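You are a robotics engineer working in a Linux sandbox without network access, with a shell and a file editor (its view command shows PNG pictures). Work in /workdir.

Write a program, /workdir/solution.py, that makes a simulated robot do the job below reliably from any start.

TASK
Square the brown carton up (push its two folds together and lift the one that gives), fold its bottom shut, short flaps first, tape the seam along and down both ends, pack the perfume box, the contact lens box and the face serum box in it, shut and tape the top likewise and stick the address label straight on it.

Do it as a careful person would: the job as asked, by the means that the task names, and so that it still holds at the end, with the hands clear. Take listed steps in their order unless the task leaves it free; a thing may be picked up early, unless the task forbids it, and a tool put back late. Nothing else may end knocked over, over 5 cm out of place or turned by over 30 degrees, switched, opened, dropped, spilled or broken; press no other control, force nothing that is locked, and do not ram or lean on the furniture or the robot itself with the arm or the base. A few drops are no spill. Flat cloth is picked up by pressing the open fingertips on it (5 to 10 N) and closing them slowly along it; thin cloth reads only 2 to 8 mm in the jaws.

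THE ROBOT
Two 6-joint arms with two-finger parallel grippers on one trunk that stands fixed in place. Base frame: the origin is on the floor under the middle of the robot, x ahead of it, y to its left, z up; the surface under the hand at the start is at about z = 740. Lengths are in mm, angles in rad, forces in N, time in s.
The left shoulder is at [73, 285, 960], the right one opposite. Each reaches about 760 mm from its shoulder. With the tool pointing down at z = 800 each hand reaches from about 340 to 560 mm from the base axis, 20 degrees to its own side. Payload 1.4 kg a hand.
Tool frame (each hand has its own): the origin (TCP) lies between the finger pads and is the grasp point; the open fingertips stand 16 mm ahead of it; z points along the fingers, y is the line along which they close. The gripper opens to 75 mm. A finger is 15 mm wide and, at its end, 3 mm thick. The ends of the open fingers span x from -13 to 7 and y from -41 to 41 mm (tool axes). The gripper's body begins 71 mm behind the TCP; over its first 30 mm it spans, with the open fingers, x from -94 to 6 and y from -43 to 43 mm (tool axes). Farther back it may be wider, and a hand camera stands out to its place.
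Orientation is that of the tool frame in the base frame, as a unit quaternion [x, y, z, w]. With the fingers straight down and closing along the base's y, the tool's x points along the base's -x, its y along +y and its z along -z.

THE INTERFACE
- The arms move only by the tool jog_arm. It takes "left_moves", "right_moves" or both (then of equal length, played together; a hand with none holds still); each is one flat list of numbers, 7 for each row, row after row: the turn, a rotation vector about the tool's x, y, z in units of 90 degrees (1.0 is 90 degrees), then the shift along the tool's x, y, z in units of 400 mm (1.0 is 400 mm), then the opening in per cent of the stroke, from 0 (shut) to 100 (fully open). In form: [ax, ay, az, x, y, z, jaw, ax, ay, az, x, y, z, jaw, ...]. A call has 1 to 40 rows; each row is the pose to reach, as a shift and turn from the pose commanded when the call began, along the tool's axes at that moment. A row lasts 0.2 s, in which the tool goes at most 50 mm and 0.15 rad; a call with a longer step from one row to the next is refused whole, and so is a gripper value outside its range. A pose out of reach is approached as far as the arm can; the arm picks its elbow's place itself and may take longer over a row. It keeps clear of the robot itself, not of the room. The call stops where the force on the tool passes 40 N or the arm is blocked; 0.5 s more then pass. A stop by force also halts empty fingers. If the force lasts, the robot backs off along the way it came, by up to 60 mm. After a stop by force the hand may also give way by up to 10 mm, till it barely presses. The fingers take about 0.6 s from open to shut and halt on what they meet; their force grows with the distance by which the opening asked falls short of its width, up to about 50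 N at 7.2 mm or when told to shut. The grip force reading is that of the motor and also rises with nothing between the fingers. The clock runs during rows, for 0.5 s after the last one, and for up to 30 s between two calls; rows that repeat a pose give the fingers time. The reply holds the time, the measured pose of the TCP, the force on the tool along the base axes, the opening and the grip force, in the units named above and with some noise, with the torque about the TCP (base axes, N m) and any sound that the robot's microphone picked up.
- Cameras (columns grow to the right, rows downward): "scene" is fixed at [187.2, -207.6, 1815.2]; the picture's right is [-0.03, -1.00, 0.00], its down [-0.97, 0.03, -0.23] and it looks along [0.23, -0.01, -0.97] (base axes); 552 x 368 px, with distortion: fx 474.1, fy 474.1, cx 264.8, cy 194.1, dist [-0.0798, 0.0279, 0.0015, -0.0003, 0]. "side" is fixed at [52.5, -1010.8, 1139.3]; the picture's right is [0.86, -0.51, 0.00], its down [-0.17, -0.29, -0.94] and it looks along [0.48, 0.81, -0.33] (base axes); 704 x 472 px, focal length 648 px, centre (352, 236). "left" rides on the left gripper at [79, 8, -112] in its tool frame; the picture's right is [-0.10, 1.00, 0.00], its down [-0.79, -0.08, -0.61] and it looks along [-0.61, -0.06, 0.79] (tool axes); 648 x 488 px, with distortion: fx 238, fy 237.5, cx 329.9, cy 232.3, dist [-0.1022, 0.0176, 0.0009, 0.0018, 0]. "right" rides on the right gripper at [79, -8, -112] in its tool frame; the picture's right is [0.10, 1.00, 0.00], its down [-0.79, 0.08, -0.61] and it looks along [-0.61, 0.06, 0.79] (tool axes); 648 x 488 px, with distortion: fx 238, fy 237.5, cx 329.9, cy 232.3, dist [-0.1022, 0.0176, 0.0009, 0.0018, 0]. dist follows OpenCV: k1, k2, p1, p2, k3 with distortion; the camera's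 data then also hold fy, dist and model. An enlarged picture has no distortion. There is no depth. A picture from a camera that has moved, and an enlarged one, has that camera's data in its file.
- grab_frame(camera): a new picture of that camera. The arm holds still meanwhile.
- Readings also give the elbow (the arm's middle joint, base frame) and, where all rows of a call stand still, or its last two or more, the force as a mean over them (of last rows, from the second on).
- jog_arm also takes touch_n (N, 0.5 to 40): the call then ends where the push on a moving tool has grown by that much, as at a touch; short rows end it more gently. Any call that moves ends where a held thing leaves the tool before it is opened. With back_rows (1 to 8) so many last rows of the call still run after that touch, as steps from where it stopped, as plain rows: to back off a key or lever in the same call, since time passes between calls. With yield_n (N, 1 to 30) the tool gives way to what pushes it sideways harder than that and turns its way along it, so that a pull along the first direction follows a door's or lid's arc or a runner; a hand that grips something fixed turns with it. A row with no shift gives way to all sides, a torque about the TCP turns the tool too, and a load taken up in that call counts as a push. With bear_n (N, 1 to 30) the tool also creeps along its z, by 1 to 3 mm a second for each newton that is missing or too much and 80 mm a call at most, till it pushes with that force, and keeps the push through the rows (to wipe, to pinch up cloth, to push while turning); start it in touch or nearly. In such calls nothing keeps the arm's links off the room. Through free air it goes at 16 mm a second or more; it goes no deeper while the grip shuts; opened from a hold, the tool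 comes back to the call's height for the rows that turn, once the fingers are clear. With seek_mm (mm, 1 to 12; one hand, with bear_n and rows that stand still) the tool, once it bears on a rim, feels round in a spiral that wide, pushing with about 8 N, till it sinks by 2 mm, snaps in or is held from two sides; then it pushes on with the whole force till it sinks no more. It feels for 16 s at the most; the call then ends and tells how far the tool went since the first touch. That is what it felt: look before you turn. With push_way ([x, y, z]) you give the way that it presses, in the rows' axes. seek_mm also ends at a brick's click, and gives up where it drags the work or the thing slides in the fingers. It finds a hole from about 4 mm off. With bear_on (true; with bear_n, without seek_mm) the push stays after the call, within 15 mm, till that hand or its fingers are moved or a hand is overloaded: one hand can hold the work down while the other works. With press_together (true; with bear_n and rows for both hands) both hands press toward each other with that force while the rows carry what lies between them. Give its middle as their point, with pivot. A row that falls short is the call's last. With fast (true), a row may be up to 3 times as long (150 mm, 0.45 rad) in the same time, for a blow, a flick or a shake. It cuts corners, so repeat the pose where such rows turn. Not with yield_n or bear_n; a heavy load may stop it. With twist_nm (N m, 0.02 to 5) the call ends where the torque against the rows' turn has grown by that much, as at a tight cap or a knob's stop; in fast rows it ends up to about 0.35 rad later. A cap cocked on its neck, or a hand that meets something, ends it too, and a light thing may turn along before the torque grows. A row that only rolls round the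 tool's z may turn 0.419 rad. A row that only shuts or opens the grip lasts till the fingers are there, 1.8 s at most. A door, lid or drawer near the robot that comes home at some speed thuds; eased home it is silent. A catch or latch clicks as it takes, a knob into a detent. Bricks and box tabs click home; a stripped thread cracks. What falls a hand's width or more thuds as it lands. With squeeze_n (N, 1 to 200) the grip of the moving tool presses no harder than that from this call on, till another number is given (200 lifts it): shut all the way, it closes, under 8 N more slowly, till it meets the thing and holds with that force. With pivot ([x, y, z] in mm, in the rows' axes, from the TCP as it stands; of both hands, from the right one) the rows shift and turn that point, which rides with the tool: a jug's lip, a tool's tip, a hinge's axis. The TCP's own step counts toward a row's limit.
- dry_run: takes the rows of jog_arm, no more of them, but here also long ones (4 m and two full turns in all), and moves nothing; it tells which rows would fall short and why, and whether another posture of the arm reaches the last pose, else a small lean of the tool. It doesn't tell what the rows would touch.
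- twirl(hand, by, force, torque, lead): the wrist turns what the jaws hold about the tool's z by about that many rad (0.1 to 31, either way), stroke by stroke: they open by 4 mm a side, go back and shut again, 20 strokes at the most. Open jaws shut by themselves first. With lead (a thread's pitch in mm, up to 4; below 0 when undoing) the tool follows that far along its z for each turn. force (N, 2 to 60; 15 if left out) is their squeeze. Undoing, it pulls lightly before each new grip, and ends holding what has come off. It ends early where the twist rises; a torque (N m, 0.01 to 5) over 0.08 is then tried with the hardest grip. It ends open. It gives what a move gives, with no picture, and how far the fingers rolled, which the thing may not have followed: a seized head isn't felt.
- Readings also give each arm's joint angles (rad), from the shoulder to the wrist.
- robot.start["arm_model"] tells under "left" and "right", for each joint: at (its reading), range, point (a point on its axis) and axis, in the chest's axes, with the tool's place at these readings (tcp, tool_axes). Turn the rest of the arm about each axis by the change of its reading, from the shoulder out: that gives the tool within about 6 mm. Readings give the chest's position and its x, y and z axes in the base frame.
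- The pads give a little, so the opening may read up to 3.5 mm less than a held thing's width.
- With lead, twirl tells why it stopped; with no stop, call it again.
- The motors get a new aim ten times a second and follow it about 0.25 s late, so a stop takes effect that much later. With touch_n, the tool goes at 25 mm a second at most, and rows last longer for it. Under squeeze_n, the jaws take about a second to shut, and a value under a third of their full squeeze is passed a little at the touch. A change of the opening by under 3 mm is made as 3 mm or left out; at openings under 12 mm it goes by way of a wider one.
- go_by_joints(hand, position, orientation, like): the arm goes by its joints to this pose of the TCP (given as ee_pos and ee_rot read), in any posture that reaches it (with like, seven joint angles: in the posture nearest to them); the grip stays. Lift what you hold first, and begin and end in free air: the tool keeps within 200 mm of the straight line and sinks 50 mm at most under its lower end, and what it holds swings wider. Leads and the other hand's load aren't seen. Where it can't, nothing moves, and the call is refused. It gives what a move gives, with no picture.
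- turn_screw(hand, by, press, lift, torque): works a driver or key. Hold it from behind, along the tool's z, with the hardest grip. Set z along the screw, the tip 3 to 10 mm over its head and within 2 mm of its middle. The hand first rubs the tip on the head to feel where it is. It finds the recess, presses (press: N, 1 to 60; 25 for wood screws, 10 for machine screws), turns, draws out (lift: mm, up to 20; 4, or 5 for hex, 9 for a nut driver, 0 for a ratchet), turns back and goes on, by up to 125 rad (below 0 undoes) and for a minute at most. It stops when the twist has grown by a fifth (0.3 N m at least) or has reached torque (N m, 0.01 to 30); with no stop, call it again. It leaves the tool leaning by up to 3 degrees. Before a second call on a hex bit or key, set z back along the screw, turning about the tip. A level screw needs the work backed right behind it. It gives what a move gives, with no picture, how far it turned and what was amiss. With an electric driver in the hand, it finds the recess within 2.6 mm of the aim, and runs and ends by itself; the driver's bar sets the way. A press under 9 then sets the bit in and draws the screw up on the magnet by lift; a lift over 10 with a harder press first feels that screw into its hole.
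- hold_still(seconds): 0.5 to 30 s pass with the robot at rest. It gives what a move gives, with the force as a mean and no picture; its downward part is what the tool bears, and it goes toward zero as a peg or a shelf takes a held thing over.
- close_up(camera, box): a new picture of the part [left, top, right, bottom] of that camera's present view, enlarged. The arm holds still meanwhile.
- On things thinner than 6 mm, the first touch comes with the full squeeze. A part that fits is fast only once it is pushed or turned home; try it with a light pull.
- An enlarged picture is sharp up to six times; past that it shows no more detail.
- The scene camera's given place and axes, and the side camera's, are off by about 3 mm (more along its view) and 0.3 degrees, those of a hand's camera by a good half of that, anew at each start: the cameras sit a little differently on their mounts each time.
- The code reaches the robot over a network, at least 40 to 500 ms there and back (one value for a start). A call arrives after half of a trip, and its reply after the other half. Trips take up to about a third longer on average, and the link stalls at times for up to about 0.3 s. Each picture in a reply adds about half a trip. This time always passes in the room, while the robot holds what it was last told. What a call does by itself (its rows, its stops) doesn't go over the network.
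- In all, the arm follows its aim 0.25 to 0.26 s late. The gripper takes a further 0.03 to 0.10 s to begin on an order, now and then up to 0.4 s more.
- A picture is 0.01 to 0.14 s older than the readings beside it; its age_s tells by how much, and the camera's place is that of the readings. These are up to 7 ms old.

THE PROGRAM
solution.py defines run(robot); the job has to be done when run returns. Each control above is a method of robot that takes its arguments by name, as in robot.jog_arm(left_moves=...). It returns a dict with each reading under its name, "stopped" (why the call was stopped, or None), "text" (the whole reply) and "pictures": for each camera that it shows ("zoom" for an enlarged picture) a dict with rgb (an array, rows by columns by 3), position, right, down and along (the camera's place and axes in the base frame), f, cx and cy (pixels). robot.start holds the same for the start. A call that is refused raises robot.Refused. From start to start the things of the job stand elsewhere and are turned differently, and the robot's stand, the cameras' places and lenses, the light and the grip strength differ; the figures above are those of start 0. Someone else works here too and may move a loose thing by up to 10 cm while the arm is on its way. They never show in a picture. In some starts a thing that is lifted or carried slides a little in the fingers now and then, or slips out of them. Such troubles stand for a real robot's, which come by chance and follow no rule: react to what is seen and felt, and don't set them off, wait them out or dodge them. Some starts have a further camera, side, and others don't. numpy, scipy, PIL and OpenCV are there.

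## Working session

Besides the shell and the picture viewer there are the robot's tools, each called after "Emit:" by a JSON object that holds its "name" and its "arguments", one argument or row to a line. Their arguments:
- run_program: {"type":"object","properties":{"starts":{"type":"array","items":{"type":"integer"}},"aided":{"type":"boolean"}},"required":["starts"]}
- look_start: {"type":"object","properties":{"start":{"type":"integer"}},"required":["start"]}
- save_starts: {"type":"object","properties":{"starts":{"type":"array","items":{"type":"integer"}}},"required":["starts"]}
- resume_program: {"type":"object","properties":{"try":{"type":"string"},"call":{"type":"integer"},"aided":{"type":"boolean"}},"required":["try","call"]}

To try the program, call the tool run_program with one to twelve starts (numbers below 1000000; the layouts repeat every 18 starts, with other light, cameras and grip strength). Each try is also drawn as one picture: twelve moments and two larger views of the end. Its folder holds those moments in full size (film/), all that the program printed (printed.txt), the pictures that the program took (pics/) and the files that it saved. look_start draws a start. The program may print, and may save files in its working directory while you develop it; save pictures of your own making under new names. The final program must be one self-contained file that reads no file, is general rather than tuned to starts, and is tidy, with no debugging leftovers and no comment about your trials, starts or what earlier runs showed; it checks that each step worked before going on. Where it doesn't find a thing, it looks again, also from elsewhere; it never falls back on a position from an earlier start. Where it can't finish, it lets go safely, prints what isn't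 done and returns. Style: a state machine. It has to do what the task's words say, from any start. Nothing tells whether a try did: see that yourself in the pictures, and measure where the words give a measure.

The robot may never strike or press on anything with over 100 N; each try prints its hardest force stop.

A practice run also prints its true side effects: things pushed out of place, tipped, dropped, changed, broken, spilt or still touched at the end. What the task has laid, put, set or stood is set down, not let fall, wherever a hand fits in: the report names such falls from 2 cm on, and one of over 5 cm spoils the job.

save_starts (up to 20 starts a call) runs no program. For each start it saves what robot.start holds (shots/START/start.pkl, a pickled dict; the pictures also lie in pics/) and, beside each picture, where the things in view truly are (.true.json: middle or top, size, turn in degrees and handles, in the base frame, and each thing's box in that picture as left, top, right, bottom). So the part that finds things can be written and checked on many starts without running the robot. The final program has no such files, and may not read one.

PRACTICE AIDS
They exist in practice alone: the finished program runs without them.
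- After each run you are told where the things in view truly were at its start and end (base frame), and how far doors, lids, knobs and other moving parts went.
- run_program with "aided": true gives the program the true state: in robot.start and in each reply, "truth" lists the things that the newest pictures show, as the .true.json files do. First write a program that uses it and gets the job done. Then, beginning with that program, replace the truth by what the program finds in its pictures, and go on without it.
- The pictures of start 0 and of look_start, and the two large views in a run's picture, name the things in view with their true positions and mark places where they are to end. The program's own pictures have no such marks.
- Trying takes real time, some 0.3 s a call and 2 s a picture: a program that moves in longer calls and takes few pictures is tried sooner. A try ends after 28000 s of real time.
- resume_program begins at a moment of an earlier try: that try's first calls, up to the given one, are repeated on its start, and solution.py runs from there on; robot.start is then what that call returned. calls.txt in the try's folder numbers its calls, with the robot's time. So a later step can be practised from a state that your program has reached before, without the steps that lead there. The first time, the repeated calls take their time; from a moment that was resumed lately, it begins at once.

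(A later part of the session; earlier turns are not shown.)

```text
truly, at the end (base frame, mm): brown carton middle [432.0, -96.0, 792.0], turned -51.0 degrees; perfume box middle [380.0, -147.0, 765.0], turned -50.0 degrees; brown carton inside top [372.0, -144.0, 748.0], turned -51.0 degrees; contact lens box middle [335.0, -183.0, 760.0], turned -51.0 degrees; face serum box middle [417.0, -114.0, 764.0], turned 128.0 degrees; address label middle [350.0, -171.0, 845.0], turned -140.0 degrees; red tape gun middle [425.0, -476.0, 769.0], turned 11.0 degrees
truly, parts that move: brown carton left bottom flap turns from 90 (shut) to 0 (open) degrees: 0 at the start, 0 to 139 on the way, 89.7 at the end; brown carton front bottom flap turns from 90 (shut) to 0 (open) degrees: 0 at the start, -24.9 to 90.3 on the way, 90 at the end; brown carton left wall turns from 90 (shut) to 0 (open) degrees: 2 at the start, 2 to 135 on the way, 89.5 at the end; brown carton back bottom flap turns from 90 (shut) to 0 (open) degrees: 0 at the start, -23.2 to 90.3 on the way, 90 at the end; brown carton right bottom flap turns from 90 (shut) to 0 (open) degrees: -0 at the start, -0 to 144.6 on the way, 89.7 at the end; brown carton back wall turns from 90 (shut) to 0 (open) degrees: 178 at the start, 45 to 178 on the way, 90.5 at the end; brown carton left top flap turns from 90 (shut) to 0 (open) degrees: 0 at the start, -0.9 to 139.4 on the way, 89.9 at the end; brown carton front top flap turns from 90 (shut) to 0 (open) degrees: 0 at the start, -29.4 to 90.3 on the way, 90.2 at the end
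tape: stopped in row 8 (right hand): the held thing left the tool
The tape on the top isn't whole; I lay another strip.

start 3011: the program ran to its end; ended at 229 s after 182 calls; force stops 0; side effects: none; picture: runs/095_start3011/film.png
truly, at the start (base frame, mm): brown carton middle [482.0, -193.0, 742.0], turned -110.0 degrees; perfume box middle [390.0, 8.0, 758.0], turned -28.0 degrees; brown carton inside top [440.0, -177.0, 818.0], turned -110.0 degrees; contact lens box middle [523.0, 156.0, 753.0], turned 92.0 degrees; face serum box middle [328.0, 189.0, 757.0], turned -17.0 degrees; address label middle [508.0, 10.0, 815.0], turned -90.0 degrees; brown carton back bottom flap middle [347.0, -303.0, 751.0], turned to 0.0 degrees (shut 90.0, open 0.0); brown carton right bottom flap middle [340.0, -333.0, 744.0], turned to -0.0 degrees (shut 90.0, open 0.0); brown carton back wall middle [430.0, -333.0, 751.0], turned to 178.0 degrees (shut 90.0, open 0.0); brown carton front bottom flap middle [398.0, -162.0, 742.0], turned to 0.0 degrees (shut 90.0, open 0.0); brown carton right wall middle [420.0, -362.0, 744.0], turned to 2.0 degrees (shut 90.0, open 0.0); brown carton left bottom flap middle [412.0, -135.0, 748.0], turned to 0.0 degrees (shut 90.0, open 0.0); brown carton left wall middle [492.0, -164.0, 748.0], turned to 2.0 degrees (shut 90.0, open 0.0); brown carton back top flap middle [514.0, -364.0, 751.0], turned to 0.0 degrees (shut 90.0, open 0.0); brown carton right top flap middle [500.0, -391.0, 744.0], turned to -0.0 degrees (shut 90.0, open 0.0); brown carton front top flap middle [565.0, -223.0, 742.0], turned to 0.0 degrees (shut 90.0, open 0.0)
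truly, at the end (base frame, mm): brown carton middle [482.0, -193.0, 742.0], turned -110.0 degrees; perfume box middle [371.0, 250.0, 758.0], turned 0.0 degrees; brown carton inside top [440.0, -177.0, 818.0], turned -110.0 degrees; contact lens box middle [523.0, 156.0, 753.0], turned 92.0 degrees; face serum box middle [328.0, 189.0, 757.0], turned -17.0 degrees; address label middle [508.0, 10.0, 815.0], turned -90.0 degrees; brown carton right bottom flap middle [340.0, -333.0, 744.0], turned to -0.0 degrees (shut 90.0, open 0.0); brown carton back bottom flap middle [347.0, -303.0, 751.0], turned to 0.0 degrees (shut 90.0, open 0.0); brown carton right wall middle [420.0, -362.0, 744.0], turned to 2.0 degrees (shut 90.0, open 0.0); brown carton back wall middle [430.0, -333.0, 751.0], turned to 178.0 degrees (shut 90.0, open 0.0); red tape gun middle [533.0, -566.0, 769.0], turned 34.0 degrees
truly, parts that move: brown carton back bottom flap turns from 90 (shut) to 0 (open) degrees: 0 at the start, 0 to 0 on the way, 0 at the end; brown carton right bottom flap turns from 90 (shut) to 0 (open) degrees: -0 at the start, -0 to -0 on the way, -0 at the end; brown carton back wall turns from 90 (shut) to 0 (open) degrees: 178 at the start, 178 to 178 on the way, 178 at the end; brown carton front bottom flap turns from 90 (shut) to 0 (open) degrees: 0 at the start, 0 to 0 on the way, 0 at the end; brown carton right wall turns from 90 (shut) to 0 (open) degrees: 2 at the start, 2 to 2 on the way, 2 at the end; brown carton left bottom flap turns from 90 (shut) to 0 (open) degrees: 0 at the start, 0 to 0 on the way, 0 at the end; brown carton left wall turns from 90 (shut) to 0 (open) degrees: 2 at the start, 2 to 2 on the way, 2 at the end; brown carton back top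 flap turns from 90 (shut) to 0 (open) degrees: 0 at the start, 0 to 0 on the way, 0 at the end
lay_ready: no room to slide the carton
lay_ready: no room to slide the carton
lay_ready: no room to slide the carton
lay_ready: no room to slide the carton
lay_ready: no room to slide the carton
lay_ready: no room to slide the carton
lay_ready: I didn't manage to slide the carton

start 3012: the program ran to its end; ended at 1752 s after 873 calls; force stops 0; side effects: none; picture: runs/095_start3012/film.png
truly, at the start (base frame, mm): brown carton middle [343.0, -190.0, 742.0], turned -95.0 degrees; perfume box middle [325.0, 132.0, 758.0], turned -164.0 degrees; brown carton inside top [299.0, -186.0, 818.0], turned -95.0 degrees; contact lens box middle [422.0, 24.0, 753.0], turned 85.0 degrees; face serum box middle [423.0, 293.0, 757.0], turned -72.0 degrees; address label middle [528.0, 90.0, 815.0], turned -81.0 degrees; brown carton left bottom flap middle [261.0, -153.0, 748.0], turned to 0.0 degrees (shut 90.0, open 0.0); brown carton left wall middle [346.0, -160.0, 748.0], turned to 2.0 degrees (shut 90.0, open 0.0); brown carton front bottom flap middle [255.0, -182.0, 742.0], turned to 0.0 degrees (shut 90.0, open 0.0); brown carton left top flap middle [430.0, -168.0, 748.0], turned to 0.0 degrees (shut 90.0, open 0.0); brown carton front top flap middle [432.0, -198.0, 742.0], turned to 0.0 degrees (shut 90.0, open 0.0); brown carton back bottom flap middle [241.0, -332.0, 751.0], turned to 0.0 degrees (shut 90.0, open 0.0); brown carton back wall middle [330.0, -340.0, 751.0], turned to 178.0 degrees (shut 90.0, open 0.0); brown carton right bottom flap middle [242.0, -362.0, 744.0], turned to -0.0 degrees (shut 90.0, open 0.0); brown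 carton right wall middle [327.0, -370.0, 744.0], turned to 2.0 degrees (shut 90.0, open 0.0); brown carton back top flap middle [418.0, -348.0, 751.0], turned to 0.0 degrees (shut 90.0, open 0.0)
truly, at the end (base frame, mm): brown carton middle [445.0, -219.0, 792.0], turned -62.0 degrees; perfume box middle [391.0, -257.0, 765.0], turned -60.0 degrees; brown carton inside top [378.0, -255.0, 748.0], turned -62.0 degrees; contact lens box middle [335.0, -288.0, 760.0], turned -62.0 degrees; face serum box middle [434.0, -239.0, 764.0], turned 118.0 degrees; address label middle [353.0, -276.0, 846.0], turned -152.0 degrees; red tape gun middle [439.0, -574.0, 769.0], turned 22.0 degrees; brown carton back wall middle [311.0, -294.0, 792.0], turned to 91.0 degrees (shut 90.0, open 0.0); brown carton back top flap middle [345.0, -276.0, 843.0], turned to 90.2 degrees (shut 90.0, open 0.0); brown carton right top flap middle [410.0, -317.0, 839.0], turned to 89.9 degrees (shut 90.0, open 0.0); brown carton right wall middle [428.0, -351.0, 792.0], turned to 89.0 degrees (shut 90.0, open 0.0); brown carton back bottom flap middle [345.0, -276.0, 742.0], turned to 90.0 degrees (shut 90.0, open 0.0); brown carton right bottom flap middle [410.0, -317.0, 745.0], turned to 89.7 degrees (shut 90.0, open 0.0)
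truly, parts that move: brown carton left bottom flap turns from 90 (shut) to 0 (open) degrees: 0 at the start, 0 to 136 on the way, 89.7 at the end; brown carton left wall turns from 90 (shut) to 0 (open) degrees: 2 at the start, 2 to 135 on the way, 89 at the end; brown carton front bottom flap turns from 90 (shut) to 0 (open) degrees: 0 at the start, -24.3 to 90.3 on the way, 90 at the end; brown carton left top flap turns from 90 (shut) to 0 (open) degrees: 0 at the start, -1.5 to 138.5 on the way, 89.9 at the end; brown carton front top flap turns from 90 (shut) to 0 (open) degrees: 0 at the start, -27.2 to 90.3 on the way, 90.2 at the end; brown carton back bottom flap turns from 90 (shut) to 0 (open) degrees: 0 at the start, -21.8 to 90.3 on the way, 90 at the end; brown carton back wall turns from 90 (shut) to 0 (open) degrees: 178 at the start, 45 to 178 on the way, 91 at the end; brown carton right bottom flap turns from 90 (shut) to 0 (open) degrees: -0 at the start, -0 to 145.1 on the way, 89.7 at the end
pack: the contact lens box isn't where it was

start 3015: the program ran to its end; ended at 1198 s after 718 calls; force stops 0; side effects: none; picture: runs/095_start3015/film.png
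truly, at the start (base frame, mm): brown carton middle [379.0, -207.0, 742.0], turned -80.0 degrees; perfume box middle [392.0, 32.0, 758.0], turned -9.0 degrees; brown carton inside top [335.0, -214.0, 818.0], turned -80.0 degrees; contact lens box middle [308.0, 148.0, 753.0], turned 18.0 degrees; face serum box middle [498.0, 141.0, 757.0], turned -77.0 degrees; address label middle [508.0, -18.0, 815.0], turned -83.0 degrees; brown carton left bottom flap middle [290.0, -192.0, 748.0], turned to 0.0 degrees (shut 90.0, open 0.0); brown carton front bottom flap middle [292.0, -222.0, 742.0], turned to 0.0 degrees (shut 90.0, open 0.0); brown carton left wall middle [374.0, -177.0, 748.0], turned to 2.0 degrees (shut 90.0, open 0.0); brown carton back bottom flap middle [317.0, -370.0, 751.0], turned to 0.0 degrees (shut 90.0, open 0.0); brown carton left top flap middle [458.0, -162.0, 748.0], turned to 0.0 degrees (shut 90.0, open 0.0); brown carton front top flap middle [467.0, -191.0, 742.0], turned to 0.0 degrees (shut 90.0, open 0.0); brown carton back wall middle [405.0, -354.0, 751.0], turned to 178.0 degrees (shut 90.0, open 0.0); brown carton right bottom flap middle [327.0, -398.0, 744.0], turned to -0.0 degrees (shut 90.0, open 0.0); brown carton right wall middle [410.0, -384.0, 744.0], turned to 2.0 degrees (shut 90.0, open 0.0); brown carton back top flap middle [493.0, -339.0, 751.0], turned to 0.0 degrees (shut 90.0, open 0.0)
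truly, at the end (base frame, mm): brown carton middle [386.0, -134.0, 792.0], turned -112.0 degrees; perfume box middle [327.0, 254.0, 758.0], turned 0.0 degrees; brown carton inside top [315.0, -106.0, 748.0], turned -112.0 degrees; contact lens box middle [308.0, 148.0, 753.0], turned 18.0 degrees; face serum box middle [438.0, 167.0, 757.0], turned -149.0 degrees; address label middle [508.0, -18.0, 815.0], turned -83.0 degrees; red tape gun middle [485.0, -602.0, 769.0], turned 27.0 degrees; brown carton right top flap middle [276.0, -205.0, 877.0], turned to 1.3 degrees (shut 90.0, open 0.0); folded pyjama top middle [420.0, 897.0, 771.0], turned -89.0 degrees; brown carton right wall middle [275.0, -206.0, 792.0], turned to 89.3 degrees (shut 90.0, open 0.0)
truly, parts that move: brown carton left bottom flap turns from 90 (shut) to 0 (open) degrees: 0 at the start, 0 to 137.8 on the way, 89.9 at the end; brown carton front bottom flap turns from 90 (shut) to 0 (open) degrees: 0 at the start, -23.7 to 90.3 on the way, 90.2 at the end; brown carton left wall turns from 90 (shut) to 0 (open) degrees: 2 at the start, 2 to 135 on the way, 89.3 at the end; brown carton back bottom flap turns from 90 (shut) to 0 (open) degrees: 0 at the start, -29.7 to 90.3 on the way, 90.2 at the end; brown carton left top flap turns from 90 (shut) to 0 (open) degrees: 0 at the start, -1.4 to 0 on the way, -1.3 at the end; brown carton front top flap turns from 90 (shut) to 0 (open) degrees: 0 at the start, -0.8 to 5.5 on the way, 0.6 at the end; brown carton back wall turns from 90 (shut) to 0 (open) degrees: 178 at the start, 45 to 178 on the way, 90.7 at the end; brown carton right bottom flap turns from 90 (shut) to 0 (open) degrees: -0 at the start, -0 to 148.1 on the way, 89.9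 at the end
pack: the face serum box isn't where it was
pack: the left hand can't reach that far
pack: the left hand can't reach that far
pack: the left hand can't reach that far
pack: the left hand can't reach that far
pack: I didn't manage to pack the face serum box

start 3017: the program ran to its end; ended at 1783 s after 934 calls; force stops 0; side effects: none; picture: runs/095_start3017/film.png
truly, at the start (base frame, mm): brown carton middle [440.0, -175.0, 742.0], turned -86.0 degrees; perfume box middle [399.0, 2.0, 758.0], turned -91.0 degrees; brown carton inside top [396.0, -178.0, 818.0], turned -86.0 degrees; contact lens box middle [464.0, 203.0, 753.0], turned -175.0 degrees; face serum box middle [294.0, 295.0, 757.0], turned 16.0 degrees; address label middle [498.0, 100.0, 815.0], turned -90.0 degrees; brown carton front bottom flap middle [352.0, -181.0, 742.0], turned to 0.0 degrees (shut 90.0, open 0.0); brown carton left bottom flap middle [354.0, -151.0, 748.0], turned to 0.0 degrees (shut 90.0, open 0.0); brown carton back bottom flap middle [363.0, -331.0, 751.0], turned to 0.0 degrees (shut 90.0, open 0.0); brown carton left wall middle [438.0, -145.0, 748.0], turned to 2.0 degrees (shut 90.0, open 0.0); brown carton right bottom flap middle [369.0, -360.0, 744.0], turned to -0.0 degrees (shut 90.0, open 0.0); brown carton back wall middle [451.0, -324.0, 751.0], turned to 178.0 degrees (shut 90.0, open 0.0); brown carton right wall middle [454.0, -354.0, 744.0], turned to 2.0 degrees (shut 90.0, open 0.0); brown carton left top flap middle [523.0, -138.0, 748.0], turned to 0.0 degrees (shut 90.0, open 0.0); brown carton front top flap middle [529.0, -168.0, 742.0], turned to 0.0 degrees (shut 90.0, open 0.0); brown carton back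 top flap middle [540.0, -318.0, 751.0], turned to 0.0 degrees (shut 90.0, open 0.0)
truly, at the end (base frame, mm): brown carton middle [423.0, -99.0, 792.0], turned -52.0 degrees; perfume box middle [372.0, -148.0, 765.0], turned -51.0 degrees; brown carton inside top [362.0, -146.0, 748.0], turned -52.0 degrees; contact lens box middle [323.0, -181.0, 760.0], turned -52.0 degrees; face serum box middle [412.0, -118.0, 764.0], turned 127.0 degrees; address label middle [336.0, -167.0, 845.0], turned -142.0 degrees; red tape gun middle [416.0, -530.0, 769.0], turned 20.0 degrees
truly, parts that move: brown carton front bottom flap turns from 90 (shut) to 0 (open) degrees: 0 at the start, -25 to 90.3 on the way, 90 at the end; brown carton left bottom flap turns from 90 (shut) to 0 (open) degrees: 0 at the start, 0 to 139.2 on the way, 89.7 at the end; brown carton back bottom flap turns from 90 (shut) to 0 (open) degrees: 0 at the start, -28.1 to 90.3 on the way, 90 at the end; brown carton left wall turns from 90 (shut) to 0 (open) degrees: 2 at the start, 2 to 135 on the way, 88.9 at the end; brown carton right bottom flap turns from 90 (shut) to 0 (open) degrees: -0 at the start, -0 to 147.4 on the way, 89.7 at the end; brown carton back wall turns from 90 (shut) to 0 (open) degrees: 178 at the start, 45 to 178 on the way, 91.1 at the end; brown carton right wall turns from 90 (shut) to 0 (open) degrees: 2 at the start, 2 to 135 on the way, 88.9 at the end; brown carton left top flap turns from 90 (shut) to 0 (open) degrees: 0 at the start, -1.4 to 139.7 on the way, 89.9 at the end

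start 3018: the program ran to its end; ended at 1583 s after 972 calls; force stops 0; side effects: none; picture: runs/095_start3018/film.png
truly, at the start (base frame, mm): brown carton middle [500.0, -165.0, 742.0], turned -90.0 degrees; perfume box middle [496.0, 4.0, 758.0], turned 176.0 degrees; brown carton inside top [455.0, -165.0, 818.0], turned -90.0 degrees; contact lens box middle [351.0, 127.0, 753.0], turned -99.0 degrees; face serum box middle [523.0, 157.0, 757.0], turned -99.0 degrees; address label middle [598.0, 50.0, 815.0], turned -90.0 degrees; brown carton left bottom flap middle [415.0, -135.0, 748.0], turned to 0.0 degrees (shut 90.0, open 0.0); brown carton front bottom flap middle [411.0, -165.0, 742.0], turned to 0.0 degrees (shut 90.0, open 0.0); brown carton back bottom flap middle [411.0, -315.0, 751.0], turned to 0.0 degrees (shut 90.0, open 0.0); brown carton left wall middle [500.0, -135.0, 748.0], turned to 2.0 degrees (shut 90.0, open 0.0); brown carton right bottom flap middle [415.0, -345.0, 744.0], turned to -0.0 degrees (shut 90.0, open 0.0); brown carton back wall middle [500.0, -315.0, 751.0], turned to 178.0 degrees (shut 90.0, open 0.0); brown carton right wall middle [500.0, -345.0, 744.0], turned to 2.0 degrees (shut 90.0, open 0.0); brown carton left top flap middle [585.0, -135.0, 748.0], turned to 0.0 degrees (shut 90.0, open 0.0); brown carton front top flap middle [589.0, -165.0, 742.0], turned to 0.0 degrees (shut 90.0, open 0.0); brown carton back top flap middle [589.0, -315.0, 751.0], turned to 0.0 degrees (shut 90.0, open 0.0)
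truly, at the end (base frame, mm): brown carton middle [461.0, -91.0, 792.0], turned -52.0 degrees; perfume box middle [412.0, -142.0, 765.0], turned -50.0 degrees; brown carton inside top [401.0, -139.0, 748.0], turned -52.0 degrees; contact lens box middle [364.0, -176.0, 760.0], turned -52.0 degrees; face serum box middle [451.0, -110.0, 764.0], turned -51.0 degrees; address label middle [383.0, -171.0, 845.0], turned -140.0 degrees; red tape gun middle [519.0, -578.0, 769.0], turned 11.0 degrees
truly, parts that move: brown carton left bottom flap turns from 90 (shut) to 0 (open) degrees: 0 at the start, 0 to 134.8 on the way, 89.7 at the end; brown carton front bottom flap turns from 90 (shut) to 0 (open) degrees: 0 at the start, -24.4 to 90.3 on the way, 90 at the end; brown carton back bottom flap turns from 90 (shut) to 0 (open) degrees: 0 at the start, -14.9 to 90.3 on the way, 90 at the end; brown carton left wall turns from 90 (shut) to 0 (open) degrees: 2 at the start, 2 to 135 on the way, 89.1 at the end; brown carton right bottom flap turns from 90 (shut) to 0 (open) degrees: -0 at the start, -0 to 147.7 on the way, 89.7 at the end; brown carton back wall turns from 90 (shut) to 0 (open) degrees: 178 at the start, 45 to 178 on the way, 90.9 at the end; brown carton right wall turns from 90 (shut) to 0 (open) degrees: 2 at the start, 2 to 135 on the way, 89.1 at the end; brown carton left top flap turns from 90 (shut) to 0 (open) degrees: 0 at the start, -1.2 to 137.4 on the way, 90 at the end
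clear_table: the contact lens box isn't where it was

start 3019: the program ran to its end; ended at 1661 s after 685 calls; force stops 0; side effects: none; picture: runs/095_start3019/film.png
truly, at the start (base frame, mm): brown carton middle [391.0, -84.0, 742.0], turned -94.0 degrees; perfume box middle [283.0, 91.0, 758.0], turned 157.0 degrees; brown carton inside top [347.0, -81.0, 818.0], turned -94.0 degrees; contact lens box middle [262.0, 260.0, 753.0], turned -52.0 degrees; face serum box middle [423.0, 329.0, 757.0], turned -43.0 degrees; address label middle [500.0, 161.0, 815.0], turned -72.0 degrees; brown carton left bottom flap middle [308.0, -48.0, 748.0], turned to 0.0 degrees (shut 90.0, open 0.0); brown carton front bottom flap middle [302.0, -78.0, 742.0], turned to 0.0 degrees (shut 90.0, open 0.0); brown carton left wall middle [393.0, -54.0, 748.0], turned to 2.0 degrees (shut 90.0, open 0.0); brown carton back bottom flap middle [292.0, -228.0, 751.0], turned to 0.0 degrees (shut 90.0, open 0.0); brown carton back wall middle [381.0, -234.0, 751.0], turned to 178.0 degrees (shut 90.0, open 0.0); brown carton right bottom flap middle [294.0, -258.0, 744.0], turned to -0.0 degrees (shut 90.0, open 0.0); brown carton left top flap middle [478.0, -60.0, 748.0], turned to 0.0 degrees (shut 90.0, open 0.0); brown carton front top flap middle [480.0, -90.0, 742.0], turned to 0.0 degrees (shut 90.0, open 0.0); label feeder middle [532.0, 171.0, 777.0], turned -72.0 degrees; brown carton right wall middle [379.0, -264.0, 744.0], turned to 2.0 degrees (shut 90.0, open 0.0)
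truly, at the end (base frame, mm): brown carton middle [466.0, -348.0, 866.0], turned -10.0 degrees; perfume box middle [333.0, 167.0, 758.0], turned 31.0 degrees; brown carton inside top [479.0, -272.0, 911.0], turned -10.0 degrees; contact lens box middle [262.0, 260.0, 753.0], turned -52.0 degrees; face serum box middle [423.0, 329.0, 757.0], turned -43.0 degrees; address label middle [500.0, 161.0, 815.0], turned -72.0 degrees; red tape gun middle [369.0, -479.0, 789.0], turned 114.0 degrees; brown carton left wall middle [376.0, -254.0, 866.0], turned to 88.7 degrees (shut 90.0, open 0.0); brown carton left bottom flap middle [413.0, -261.0, 913.0], turned to 90.0 degrees (shut 90.0, open 0.0); brown carton front bottom flap middle [473.0, -310.0, 917.0], turned to 90.2 degrees (shut 90.0, open 0.0); brown carton front top flap middle [466.0, -347.0, 778.0], turned to 0.8 degrees (shut 90.0, open 0.0)
truly, parts that move: brown carton left bottom flap turns from 90 (shut) to 0 (open) degrees: 0 at the start, 0 to 140.6 on the way, 90 at the end; brown carton front bottom flap turns from 90 (shut) to 0 (open) degrees: 0 at the start, -23.9 to 90.3 on the way, 90.2 at the end; brown carton left wall turns from 90 (shut) to 0 (open) degrees: 2 at the start, 2 to 135 on the way, 88.7 at the end; brown carton back bottom flap turns from 90 (shut) to 0 (open) degrees: 0 at the start, -14.7 to 90.3 on the way, 90.3 at the end; brown carton back wall turns from 90 (shut) to 0 (open) degrees: 178 at the start, 45 to 178 on the way, 91.3 at the end; brown carton right bottom flap turns from 90 (shut) to 0 (open) degrees: -0 at the start, -0 to 142.1 on the way, 90 at the end; brown carton left top flap turns from 90 (shut) to 0 (open) degrees: 0 at the start, 0 to 0 on the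 way, 0 at the end; brown carton front top flap turns from 90 (shut) to 0 (open) degrees: 0 at the start, -0.1 to 2.4 on the way, 0.8 at the end
check_tape: no room for the right hand there
turn_over: no room to carry the carton
turn_over: no room to carry the carton
turn_over: no room to carry the carton
turn_over: no room to carry the carton
turn_over: no room to carry the carton
turn_over: no room to carry the carton
turn_over: no room to carry the carton
turn_over: no room to carry the carton
turn_over: I didn't manage to turn the carton over

start 3021: the program ran to its end; ended at 1617 s after 972 calls; force stops 0; side effects: none; picture: runs/095_start3021/film.png
truly, at the start (base frame, mm): brown carton middle [387.0, -120.0, 742.0], turned -83.0 degrees; perfume box middle [371.0, 71.0, 758.0], turned -76.0 degrees; brown carton inside top [342.0, -126.0, 818.0], turned -83.0 degrees; contact lens box middle [436.0, 280.0, 753.0], turned -6.0 degrees; face serum box middle [272.0, 127.0, 757.0], turned -149.0 degrees; address label middle [519.0, 78.0, 815.0], turned -68.0 degrees; brown carton left bottom flap middle [299.0, -100.0, 748.0], turned to 0.0 degrees (shut 90.0, open 0.0); brown carton front bottom flap middle [299.0, -131.0, 742.0], turned to 0.0 degrees (shut 90.0, open 0.0); brown carton left wall middle [383.0, -90.0, 748.0], turned to 2.0 degrees (shut 90.0, open 0.0); brown carton back bottom flap middle [316.0, -280.0, 751.0], turned to 0.0 degrees (shut 90.0, open 0.0); brown carton left top flap middle [467.0, -80.0, 748.0], turned to 0.0 degrees (shut 90.0, open 0.0); brown carton front top flap middle [475.0, -110.0, 742.0], turned to 0.0 degrees (shut 90.0, open 0.0); brown carton back wall middle [405.0, -269.0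, 751.0], turned to 178.0 degrees (shut 90.0, open 0.0); label feeder middle [550.0, 91.0, 777.0], turned -68.0 degrees; brown carton right bottom flap middle [324.0, -309.0, 744.0], turned to -0.0 degrees (shut 90.0, open 0.0); brown carton right wall middle [408.0, -299.0, 744.0], turned to 2.0 degrees (shut 90.0, open 0.0)
truly, at the end (base frame, mm): brown carton middle [449.0, -228.0, 792.0], turned -62.0 degrees; perfume box middle [394.0, -269.0, 765.0], turned 119.0 degrees; brown carton inside top [381.0, -264.0, 748.0], turned -62.0 degrees; contact lens box middle [340.0, -290.0, 760.0], turned 115.0 degrees; face serum box middle [439.0, -250.0, 763.0], turned 118.0 degrees; address label middle [353.0, -287.0, 845.0], turned -152.0 degrees; red tape gun middle [409.0, -519.0, 769.0], turned 7.0 degrees; brown carton back wall middle [314.0, -301.0, 792.0], turned to 90.4 degrees (shut 90.0, open 0.0); brown carton back top flap middle [347.0, -283.0, 843.0], turned to 90.2 degrees (shut 90.0, open 0.0); brown carton right top flap middle [413.0, -325.0, 839.0], turned to 89.9 degrees (shut 90.0, open 0.0); brown carton right wall middle [431.0, -359.0, 792.0], turned to 89.6 degrees (shut 90.0, open 0.0); brown carton back bottom flap middle [347.0, -283.0, 742.0], turned to 90.0 degrees (shut 90.0, open 0.0); brown carton right bottom flap middle [413.0, -325.0, 745.0], turned to 89.7 degrees (shut 90.0, open 0.0)
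truly, parts that move: brown carton left bottom flap turns from 90 (shut) to 0 (open) degrees: 0 at the start, 0 to 139.9 on the way, 89.7 at the end; brown carton front bottom flap turns from 90 (shut) to 0 (open) degrees: 0 at the start, -24.7 to 90.3 on the way, 90 at the end; brown carton left wall turns from 90 (shut) to 0 (open) degrees: 2 at the start, 2 to 135 on the way, 89.6 at the end; brown carton back bottom flap turns from 90 (shut) to 0 (open) degrees: 0 at the start, -19.9 to 90.3 on the way, 90 at the end; brown carton left top flap turns from 90 (shut) to 0 (open) degrees: 0 at the start, -0.7 to 139.5 on the way, 89.9 at the end; brown carton front top flap turns from 90 (shut) to 0 (open) degrees: 0 at the start, -28.1 to 90.3 on the way, 90.2 at the end; brown carton back wall turns from 90 (shut) to 0 (open) degrees: 178 at the start, 45 to 178 on the way, 90.4 at the end; brown carton right bottom flap turns from 90 (shut) to 0 (open) degrees: -0 at the start, -0 to 146.3 on the way, 89.7 at the end

start 3023: the program ran to its end; ended at 1829 s after 920 calls; force stops 0; side effects: none; picture: runs/095_start3023/film.png
truly, at the start (base frame, mm): brown carton middle [449.0, -274.0, 742.0], turned -55.0 degrees; perfume box middle [331.0, -109.0, 758.0], turned 164.0 degrees; brown carton inside top [412.0, -299.0, 818.0], turned -55.0 degrees; contact lens box middle [344.0, 150.0, 753.0], turned 179.0 degrees; face serum box middle [427.0, -47.0, 757.0], turned 95.0 degrees; address label middle [533.0, -17.0, 815.0], turned -108.0 degrees; brown carton left bottom flap middle [362.0, -298.0, 748.0], turned to 0.0 degrees (shut 90.0, open 0.0); brown carton front bottom flap middle [376.0, -325.0, 742.0], turned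 to 0.1 degrees (shut 90.0, open 0.0); brown carton left wall middle [432.0, -249.0, 748.0], turned to 2.0 degrees (shut 90.0, open 0.0); brown carton back bottom flap middle [462.0, -448.0, 751.0], turned to 0.0 degrees (shut 90.0, open 0.0); brown carton right bottom flap middle [482.0, -470.0, 744.0], turned to -0.0 degrees (shut 90.0, open 0.0); brown carton back wall middle [535.0, -397.0, 751.0], turned to 178.0 degrees (shut 90.0, open 0.0); brown carton left top flap middle [502.0, -201.0, 748.0], turned to 0.0 degrees (shut 90.0, open 0.0); brown carton front top flap middle [522.0, -223.0, 742.0], turned to 0.0 degrees (shut 90.0, open 0.0); brown carton right wall middle [552.0, -422.0, 744.0], turned to 2.0 degrees (shut 90.0, open 0.0); brown carton back top flap middle [608.0, -347.0, 751.0], turned to -0.1 degrees (shut 90.0, open 0.0)
truly, at the end (base frame, mm): brown carton middle [430.0, -144.0, 792.0], turned -49.0 degrees; perfume box middle [381.0, -198.0, 765.0], turned -48.0 degrees; brown carton inside top [373.0, -195.0, 748.0], turned -49.0 degrees; contact lens box middle [341.0, -239.0, 760.0], turned -49.0 degrees; face serum box middle [419.0, -162.0, 764.0], turned -48.0 degrees; address label middle [352.0, -225.0, 845.0], turned -138.0 degrees; red tape gun middle [478.0, -695.0, 769.0], turned 12.0 degrees; folded pyjama top middle [420.0, 847.0, 771.0], turned -89.0 degrees; folded pyjama top middle [412.0, 850.0, 750.0], turned -91.0 degrees; brown carton back wall middle [316.0, -247.0, 792.0], turned to 90.7 degrees (shut 90.0, open 0.0); brown carton back top flap middle [345.0, -222.0, 843.0], turned to 90.2 degrees (shut 90.0, open 0.0)
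truly, parts that move: brown carton left bottom flap turns from 90 (shut) to 0 (open) degrees: 0 at the start, 0 to 138.9 on the way, 89.7 at the end; brown carton front bottom flap turns from 90 (shut) to 0 (open) degrees: 0.1 at the start, -24.2 to 90.3 on the way, 90 at the end; brown carton left wall turns from 90 (shut) to 0 (open) degrees: 2 at the start, 2 to 135 on the way, 89.3 at the end; brown carton back bottom flap turns from 90 (shut) to 0 (open) degrees: 0 at the start, -26.8 to 90.3 on the way, 90 at the end; brown carton right bottom flap turns from 90 (shut) to 0 (open) degrees: -0 at the start, -0 to 149.8 on the way, 89.7 at the end; brown carton back wall turns from 90 (shut) to 0 (open) degrees: 178 at the start, 45 to 178 on the way, 90.7 at the end; brown carton left top flap turns from 90 (shut) to 0 (open) degrees: 0 at the start, -0.8 to 138.8 on the way, 89.9 at the end; brown carton front top flap turns from 90 (shut) to 0 (open) degrees: 0 at the start, -18.4 to 90.3 on the way, 90.2 at the end
```

```bash
cd /workdir && for s in 3006 3011; do echo "== $s"; cut -c1-190 runs/095_start$s/log.txt | tail -45; done
```

```text
== 3006
clear_table n=62 t=85 cpu=12
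  . aside contact lens box right [10  0  1  9] [385. 170.] 4
  . good contact lens box [-0.6 10. ] [48. 22. 13.] 1.0 1.0 0.97
  . good contact lens box [-0.3  0.3] [48. 22. 13.] 1.0 0.98 0.97
  . good contact lens box [-0.2  0.3] [48. 22. 13.] 1.0 1.0 1.0
  . gripped 44.9
clear_table n=84 t=122 cpu=13
  . aside perfume box left [10  0  1  0] [330. 260.] 4
  . good perfume box [7.6 1.2] [44. 23. 18.] 1.0 1.0 0.9
  . good perfume box [-0.2  0.4] [44. 23. 18.] 0.96 1.0 1.0
  . good perfume box [-0.  -0.7] [44. 23. 18.] 0.85 1.0 1.0
  . gripped 45.9
clear_table n=107 t=152 cpu=14
  . gun goal 10.0 [  0. -25.] 6
  . gun [ 430.8 -619.2  745.9] 0.61 1.0
  . gun [ 436.  -618.2  744.2] 0.68 1.0
lay_ready n=129 t=177 cpu=15
  . flat [ 447.  -288.7] 15.2 0.85
  . place 320 -275 L yaw 0 skew 2 [0 0 0 0] -4.8
  . slid [ 4.   4.2 -5.5] [-3.5  8.4  6.1]
lay_ready n=155 t=215 cpu=18
  . flat [ 317.  -199.9] -6.3 0.84
  . place 320 -275 L yaw -0 skew 2 [0 0 0 0] -4.8
  . slid [-0.1  2.3 -6.2] [ 2.5 -2.   6.3]
lay_ready n=183 t=253 cpu=22
  . flat [ 320.3 -203.7] -2.9 0.91
  . place 320 -275 L yaw -0 skew 2 [0 0 0 0] -4.8
  . slid [-0.2  3.1 -6.3] [0.3 0.3 6.2]
lay_ready n=211 t=291 cpu=26
  . flat [ 320.1 -203.7] -2.7 0.9
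  . place 320 -275 L yaw -0 skew 2 [0 0 0 0] -4.8
  . slid [-0.2  2.8 -6.2] [-1.  -1.4  6.3]
lay_ready n=239 t=329 cpu=29
  . flat [ 319.9 -203.5] -2.5 0.9
  . place 320 -275 L yaw -0 skew 2 [0 0 0 0] -4.8
  . slid [ 0.3  4.4 -6.5] [-1.5 -1.4  6.2]
lay_ready n=267 t=366 cpu=33
  . flat [ 319.8 -203.3] -2.3 0.91
  . place 320 -275 L yaw 0 skew 2 [0 0 0 0] -4.8
  . slid [ 0.3  3.6 -6.6] [-0.7 -1.   6.3]
lay_ready n=295 t=403 cpu=36
  . flat [ 319.7 -203.2] -2.1 0.9
!! lay_ready I didn't manage to slide the carton ['attempt'] 300
  . TROUBLE lay_ready I didn't manage to slide the carton
END 411.3 taping the bottom, packing the face serum box, packing the contact lens box, packing the perfume box, taping the top, the label, putting the tape gun back
== 3011
  . good perfume box [5.4 6.2] [44. 23. 18.] 0.99 1.0 0.88
  . good perfume box [-0.4  0.6] [44. 23. 18.] 0.91 1.0 1.0
  . good perfume box [-0.   0.1] [44. 23. 18.] 0.87 1.0 1.0
  . gripped 45.8
clear_table n=75 t=104 cpu=11
  . flat [ 484.4 -189.5] -20.3 0.59
  . place 350 -275 L yaw 8 skew 2 [0 0 0 0] -2.9
!! lay_ready no room to slide the carton ['slide', 'need'] 78
  . TROUBLE lay_ready no room to slide the carton
  . flat [ 484.4 -189.4] -20.2 0.59
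clear_table n=93 t=120 cpu=25
  . flat [ 484.4 -189.5] -20.2 0.59
  . place 350 -275 L yaw 8 skew 2 [0 0 0 0] -2.9
!! lay_ready no room to slide the carton ['slide', 'need'] 96
  . TROUBLE lay_ready no room to slide the carton
  . flat [ 484.5 -189.4] -20.2 0.59
clear_table n=111 t=139 cpu=38
  . flat [ 484.4 -189.6] -20.3 0.58
  . place 350 -275 L yaw 8 skew 2 [0 0 0 0] -2.9
!! lay_ready no room to slide the carton ['slide', 'need'] 114
  . TROUBLE lay_ready no room to slide the carton
  . flat [ 484.4 -189.5] -20.2 0.59
clear_table n=127 t=158 cpu=52
  . flat [ 484.5 -189.5] -20.3 0.59
  . place 350 -275 L yaw 8 skew 2 [0 0 0 0] -2.9
!! lay_ready no room to slide the carton ['slide', 'need'] 130
  . TROUBLE lay_ready no room to slide the carton
  . flat [ 484.4 -189.5] -20.2 0.59
clear_table n=143 t=179 cpu=68
  . flat [ 484.4 -189.5] -20.2 0.59
  . place 350 -275 L yaw 8 skew 2 [0 0 0 0] -2.9
!! lay_ready no room to slide the carton ['slide', 'need'] 146
  . TROUBLE lay_ready no room to slide the carton
  . flat [ 484.4 -189.5] -20.2 0.59
clear_table n=159 t=199 cpu=83
  . flat [ 484.4 -189.5] -20.2 0.58
  . place 350 -275 L yaw 8 skew 2 [0 0 0 0] -2.9
!! lay_ready no room to slide the carton ['slide', 'need'] 162
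  . TROUBLE lay_ready no room to slide the carton
  . flat [ 484.5 -189.6] -20.3 0.59
clear_table n=175 t=219 cpu=98
  . flat [ 484.5 -189.6] -20.2 0.58
!! lay_ready I didn't manage to slide the carton ['attempt'] 178
  . TROUBLE lay_ready I didn't manage to slide the carton
END 228.5 taping the bottom, packing the face serum box, packing the contact lens box, packing the perfume box, taping the top, the label, putting the tape gun back
```

```bash
cd /workdir && cat dev/square.py dev/moves.py
```

```text
# ---------------------------------------------------------------- sliding the flat carton and squaring it up

FLAT_SKEW, FLAT_TOP, SLACK = 2.0, 10.0, 7.0
PRESS_AT, FOLD_AT = {LEFT: -80.0, RIGHT: 90.0}, {LEFT: -109.0, RIGHT: 264.0}
# The left fingers are shut. The right ones are a little open: the outer one pushes and the inner one stays over the fold.
FOLD_GAP = {LEFT: 0.0, RIGHT: 20.0}
EDGE = {LEFT: vec(-1.5, -3, 16), RIGHT: vec(-1.5, -FOLD_GAP[RIGHT] / 2, 16)}


def opened(C, skew=FLAT_SKEW):
    """The flat carton at C, with its walls raised to so many degrees."""
    K = Carton(C, skew * DEG)
    return K.copy(C @ pose(np.eye(3), BOARD / 2 * Z - K.wall(0)[0]))


def flat_frame(K):
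    """The frame of the flat carton that a lying one came from."""
    return K.T @ pose(np.eye(3), K.wall(0)[0] - BOARD / 2 * Z)


def over_flat(C, hand, pitch, lean):
    return C[:3, :3] @ down(90, pitch, -SIDE[hand] * lean)


def slide_way(K, N, boxes):
    """The flat's poses on the way from K to N that has most room, and that room."""
    A, B = flat_frame(K), flat_frame(N)
    corners = [blend(A, B, 0.5)] + [pose(M[:3, :3], (P[0, 3], Q[1, 3], TABLE)) for M in (A, B) for P, Q in ((A, B), (B, A))]
    ways = [[blend(P, Q, s) for P, Q in ((A, via), (via, B)) for s in (0.25, 0.5, 0.75, 1)] for via in corners]
    rooms = [min(10, *(carton_room(opened(C), boxes) for C in way[1:])) for way in ways]
    return [A] + ways[int(np.argmax(rooms))], max(rooms)


def press_posture(arms, way, hand, boxes):
    """Shut fingertips on top of the flat; at(number of the flat's pose on its way, height)."""

    def at(option, n, up=0):
        pitches, lean, near, inset = option
        R = over_flat(way[n], hand, np.interp(n, (0, 8), pitches), lean)
        return placed(R, apply(way[n], (PRESS_AT[hand] + inset, -near, FLAT_TOP + up)))

    def steps(at):
        pulling = [shifted(at(n), 15 * unit((at(n) - at(n - 3))[:3, 3] + 1e-6)) for n in (4, 8)]
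        return [(at(*stop), boxes, []) for stop in ((0, 45), (0, 0), (4, 0), (8, 0), (8, 45))] + [(T, [], []) for T in pulling]

    options = choices(((0, 0), (10, 10), (10, 0), (20, 5), (20, 20)), (18, 26), (0, 35, -35), (0, 30, 55))
    return choose(arms, hand, at, options, steps, 0, 10)


def sliding_spare(arms, K, N, boxes):
    way, room = slide_way(K, N, boxes)
    return min(room, *(press_posture(arms, way, h, boxes).spare for h in HANDS)) - 2


def slide(arms, K, N, boxes):
    """Drags the flat carton over the table under the fingertips of both hands, which lead it by their slack."""
    way, _ = slide_way(K, N, boxes)
    at = {h: need(press_posture(arms, way, h, boxes), "slide the carton") for h in HANDS}
    for hand in HANDS:
        arms.grip(hand, 0, squeeze_n=200)
        arms.travel(hand, at[hand](0, 45), boxes + K.panels(), keep=12)
    arms.follow({h: [at[h](0, 3)] for h in HANDS}, 60)
    touch_down(arms, {h: at[h](0) for h in HANDS}, 8)
    drags = {h: np.zeros(3) for h in HANDS}
    for n in [*range(1, 9), 8, 8, 8]:
        aims = {}
        for hand in HANDS:
            T = at[hand](n)
            travel = apply(T, TIP) - apply(at[hand](max(n - 3, 0)), TIP)
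            T = shifted(T, travel * min(2, SLACK / (np.linalg.norm(travel) + 1e-6)))
            drags[hand] = 0.5 * drags[hand] - 0.4 * arms.miss(hand, T) * (1, 1, 0)
            drags[hand] *= min(1, 6 / (np.linalg.norm(drags[hand]) + 1e-6))
            aims[hand] = [bearing(arms, hand, T, drags[hand] - 8 * Z)]
        arms.follow(aims, 60)
    note("slid", *[arms.miss(h, at[h](8)) for h in HANDS])
    arms.follow({h: [arms.at(h), shifted(arms.at(h), 45 * Z)] for h in HANDS}, 50)


def fold_place(skew):
    """Where the right fold is, in the flat's frame, and the way out to it from the hinge of the wall that carries it."""
    out = vec(np.cos(skew * DEG), 0, np.sin(skew * DEG))
    return vec(LONG / 2, -20, BOARD) + WIDE * out, out


def edge_posture(arms, C, hand, boxes):
    """A fingertip with its inner edge at a point in the flat's frame; at(point, lean)."""

    def at(option, point, lean=30):
        pitch, growth = option
        R = over_flat(C, hand, pitch + growth * np.clip((point[2] - 60) / 90 + max(105 - point[0], 0) / 100, 0, 1), lean)
        return placed(R, apply(C, point), EDGE[hand])

    def steps(at):
        start = vec(FOLD_AT[hand], -20, 6)
        later = [at(fold_place(a)[0]) for a in (45, 90, 135)] if hand == RIGHT else [at(start + d, 42) for d in (0, vec(-40, 0, 40))]
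        loaded = arms.exerting(hand, at(start), (TIP, 24 * SIDE[hand] * C[:3, 0]))
        return [(T, boxes, []) for T in (at(start + 45 * Z), at(start), *later)] + [(shifted(loaded, 25 * Z), [], [])]

    return choose(arms, hand, at, choices((0, 8, 15), (0, 12, 24) if hand == RIGHT else (0,)), steps, FOLD_GAP[hand], 12)


def squaring_spare(arms, K, boxes):
    C = flat_frame(K)
    spare = [edge_posture(arms, C, h, boxes).spare - 4 for h in HANDS]
    return min(spare + [carton_room(opened(C, a), boxes) - 8 for a in (FLAT_SKEW, 90, 135)])


class Squarer:
    """Pushes the two folds together, the left hand standing on the table as a stop, and lifts the right one.

    Heights are reckoned from where the right fingertips touch the table.
    """

    def __init__(self, arms, K, boxes):
        self.arms, self.K, self.C, self.boxes = arms, K, flat_frame(K), boxes
        self.at = {h: need(edge_posture(arms, self.C, h, boxes), "square the carton") for h in HANDS}
        self.zero, self.trim, self.stop = np.zeros(3), 0.0, True

    def tip(self, hand):
        return apply(inv(self.C) @ self.arms.at(hand), EDGE[hand])

    def fold(self):
        """The right fingertips' distance from the hinge, and the wall's angle that this place means."""
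        d = self.tip(RIGHT) - self.zero - (fold_place(0)[0] - WIDE * X)
        return np.hypot(d[0], d[2]), np.arctan2(d[2], d[0]) / DEG

    def lead(self, point, force, speed=40):
        """Aims the right fingertips at a point, with a force in the flat's axes; the left ones push back."""
        arms, R = self.arms, self.C[:3, :3]
        aims = {RIGHT: [arms.exerting(RIGHT, self.at[RIGHT](point + self.trim * Z), (EDGE[RIGHT], R @ force))]}
        if self.stop:
            here, lean = self.tip(LEFT), np.interp(point[0], (110, 190), (42, 30))
            aims[LEFT] = [arms.exerting(LEFT, self.at[LEFT]((here[0], -20, here[2]), lean), (EDGE[LEFT], R @ vec(-force[0], 0, -8)))]
        arms.follow(aims, speed)

    def swing(self, skew, push, lift):
        """Takes the fold along its arc, pushing toward the hinge."""
        point, out = fold_place(skew)
        self.lead(point + self.zero + (self.fold()[0] - WIDE) * out, lift * np.cross(out, Y) - push * out)
        if skew in (35, 95, 136): note("fold", skew, self.fold(), self.arms.force(RIGHT) @ self.C[:3, :3])

    def set_hands(self):
        arms, starts = self.arms, {h: vec(FOLD_AT[h], -20, 7) for h in HANDS}
        for hand, point in starts.items():
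            arms.grip(hand, FOLD_GAP[hand], squeeze_n=200)
            arms.travel(hand, self.at[hand](point + 45 * Z), self.boxes + self.K.panels(), keep=12)
        goals = {h: self.at[h](point) for h, point in starts.items()}
        arms.follow({h: [T] for h, T in goals.items()}, 50)
        arms.settle(goals, 1.5)
        touch_down(arms, goals, 6)
        self.zero[2] = self.tip(RIGHT)[2] - 1.5
        note("touch", self.tip(LEFT), self.tip(RIGHT))
        if max(abs(self.zero[2]), abs(self.tip(LEFT)[2] - 3)) > 8:
            raise Trouble("the fingertips didn't find the table beside the folds")

    def crack(self, height, push):
        """Pushes the folds together with the right fingertips at that height, and lifts. Tells whether the walls rose."""
        level = self.zero[2] + height
        self.lead(vec(FOLD_AT[RIGHT], -20, level + 2), np.zeros(3))
        for force in (0, 0, 1.5, 3, 3, 3, 3):
            self.lead(vec(self.tip(RIGHT)[0] if force else FOLD_AT[RIGHT] - 2, -20, level), -force * X)
            self.trim += 0.7 * np.clip(level - self.tip(RIGHT)[2], -2, 2)
        for force in (7, 12, push, push):
            self.lead(vec(self.tip(RIGHT)[0], -20, level), -force * X)
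        self.trim, self.zero[0] = 0.0, self.tip(RIGHT)[0] - (LONG / 2 + WIDE)
        note("pushed", height, push, self.tip(LEFT), self.tip(RIGHT), self.arms.gap(RIGHT))
        for skew in (5, 9, 14, 20, 27, 35):
            self.swing(skew, push, 0.6)
        if 135 < self.fold()[0] < 157:
            return True
        for skew in (24, 12, 3):
            self.swing(skew, 5, 0)
        return False

    def square(self):
        arms = self.arms
        self.set_hands()
        if not any(self.crack(*attempt) for attempt in ((9.3, 19), (10.6, 23), (8.2, 23))):
            raise Trouble("neither fold gave")
        for skew, push in ((42, 14), (50, 10), (59, 8), (68, 8), (77, 8), (86, 9), (95, 10)):
            self.swing(skew, push, 1.5)
        self.stop, here = False, self.tip(LEFT)
        arms.move(LEFT, *[self.at[LEFT](here + vec(-u, 0, z), 42) for u, z in ((0, 1), (15, 6), (50, 40))], speed=60)
        arms.travel(LEFT, PARK[LEFT], self.boxes + opened(self.C, 98).panels(), guarded=False)
        for skew, push in ((103, 8), (111, 6), (119, 5), (127, 4), (133, 4), (136, 4)):
            self.swing(skew, push, 2)
        arms.rest(8)
        for skew in (130, 120, 110, 100):
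            self.swing(skew, 3, 0)
        arms.shift(RIGHT, 45 * Z, speed=40)

# ---------------------------------------------------------------- choosing postures

Posture = namedtuple("Posture", "spare at")


def choices(*ranges):
    """All combinations, those of early entries first."""
    indices = sorted(product(*(range(len(r)) for r in ranges)), key=sum)
    return [tuple(r[i] for r, i in zip(ranges, index)) for index in indices]


def score(arms, hand, steps, gap, others, enough, beat):
    """The least of reach margin (in half degrees) and clearance (mm) over steps: (pose, boxes to avoid, boxes the tip may touch)."""
    worst = enough
    for T, _, _ in steps:
        worst = min(worst, arms.solve(hand, T)[1] / DEG * 2 - 6)
        if worst <= beat:
            return worst
    for T, avoid, touch in steps:
        balls = arms.balls(hand, T, gap)
        depth = (balls[:, :3] - T[:3, 3]) @ T[:3, 2] + balls[:, 3]
        hind = balls[(depth < -12) | (np.arange(len(balls)) >= 2 * len(FINGER))]
        worst = min(worst, clearance(balls, avoid), clearance(hind, touch + [TOP]), arms.own_room(hand, T, balls))
        if others is not None:
            worst = min(worst, ball_clearance(balls, others) - 10)
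        if worst <= beat:
            break
    return worst


def choose(arms, hand, at, options, steps, gap, enough, others=None):
    """Of the postures at(option, ...), the first whose steps have enough room, else the one with most.

    One that has just failed twice is taken only where no other will do.
    """
    top = Posture(-np.inf, None)
    for option in sorted(options, key=lambda option: arms.failures[hand, option] // 2):
        if arms.failures[hand, option] >= 2 and top.spare >= 3:
            break
        posture = partial(at, option)
        spare = score(arms, hand, steps(posture), gap, others, enough, top.spare)
        if spare > top.spare:
            top = Posture(spare, posture)
        if spare >= enough:
            break
    return top


@contextmanager
def trying(arms, hand, at):
    """Counts the failures of a posture, till a step succeeds."""
    arms.failures[hand, at.args[0]] += 1
    yield
    arms.failures.clear()


def need(posture, what, least=0.0):
    """A posture's poses, if it has room."""
    if posture.spare < least:
        raise Trouble(f"no room to {what}")
    return posture.at


def leaning(away, lean, x):
    """Tool axes pointing down, the hand leaning by so many degrees toward a level direction."""
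    return frame(-Z * np.cos(lean * DEG) - away * np.sin(lean * DEG), x)


def carton_room(K, boxes):
    """How far the carton stays from the boxes."""
    points = np.vstack([apply(T, RIM[::2] * half) for T, half in K.panels()])
    return clearance(np.column_stack([points, np.full(len(points), BOARD / 2)]), boxes + BODY)


def bearing(arms, hand, T, force):
    """The aim for T, taken to the height that the fingertips have now, at which they exert that force."""
    return arms.exerting(hand, shifted(T, arms.miss(hand, T)[2] * Z), (TIP, force))


def touch_down(arms, goals, force):
    """Lowers the fingertips till they bear on something with that force."""
    for _ in range(8):
        before = [arms.at(h)[2, 3] for h in goals]
        arms.follow({h: [bearing(arms, h, T, -force * Z)] for h, T in goals.items()}, 30)
        if max(z - arms.at(h)[2, 3] for z, h in zip(before, goals)) < 0.3:
            return
    raise Trouble("the fingertips met nothing")
```

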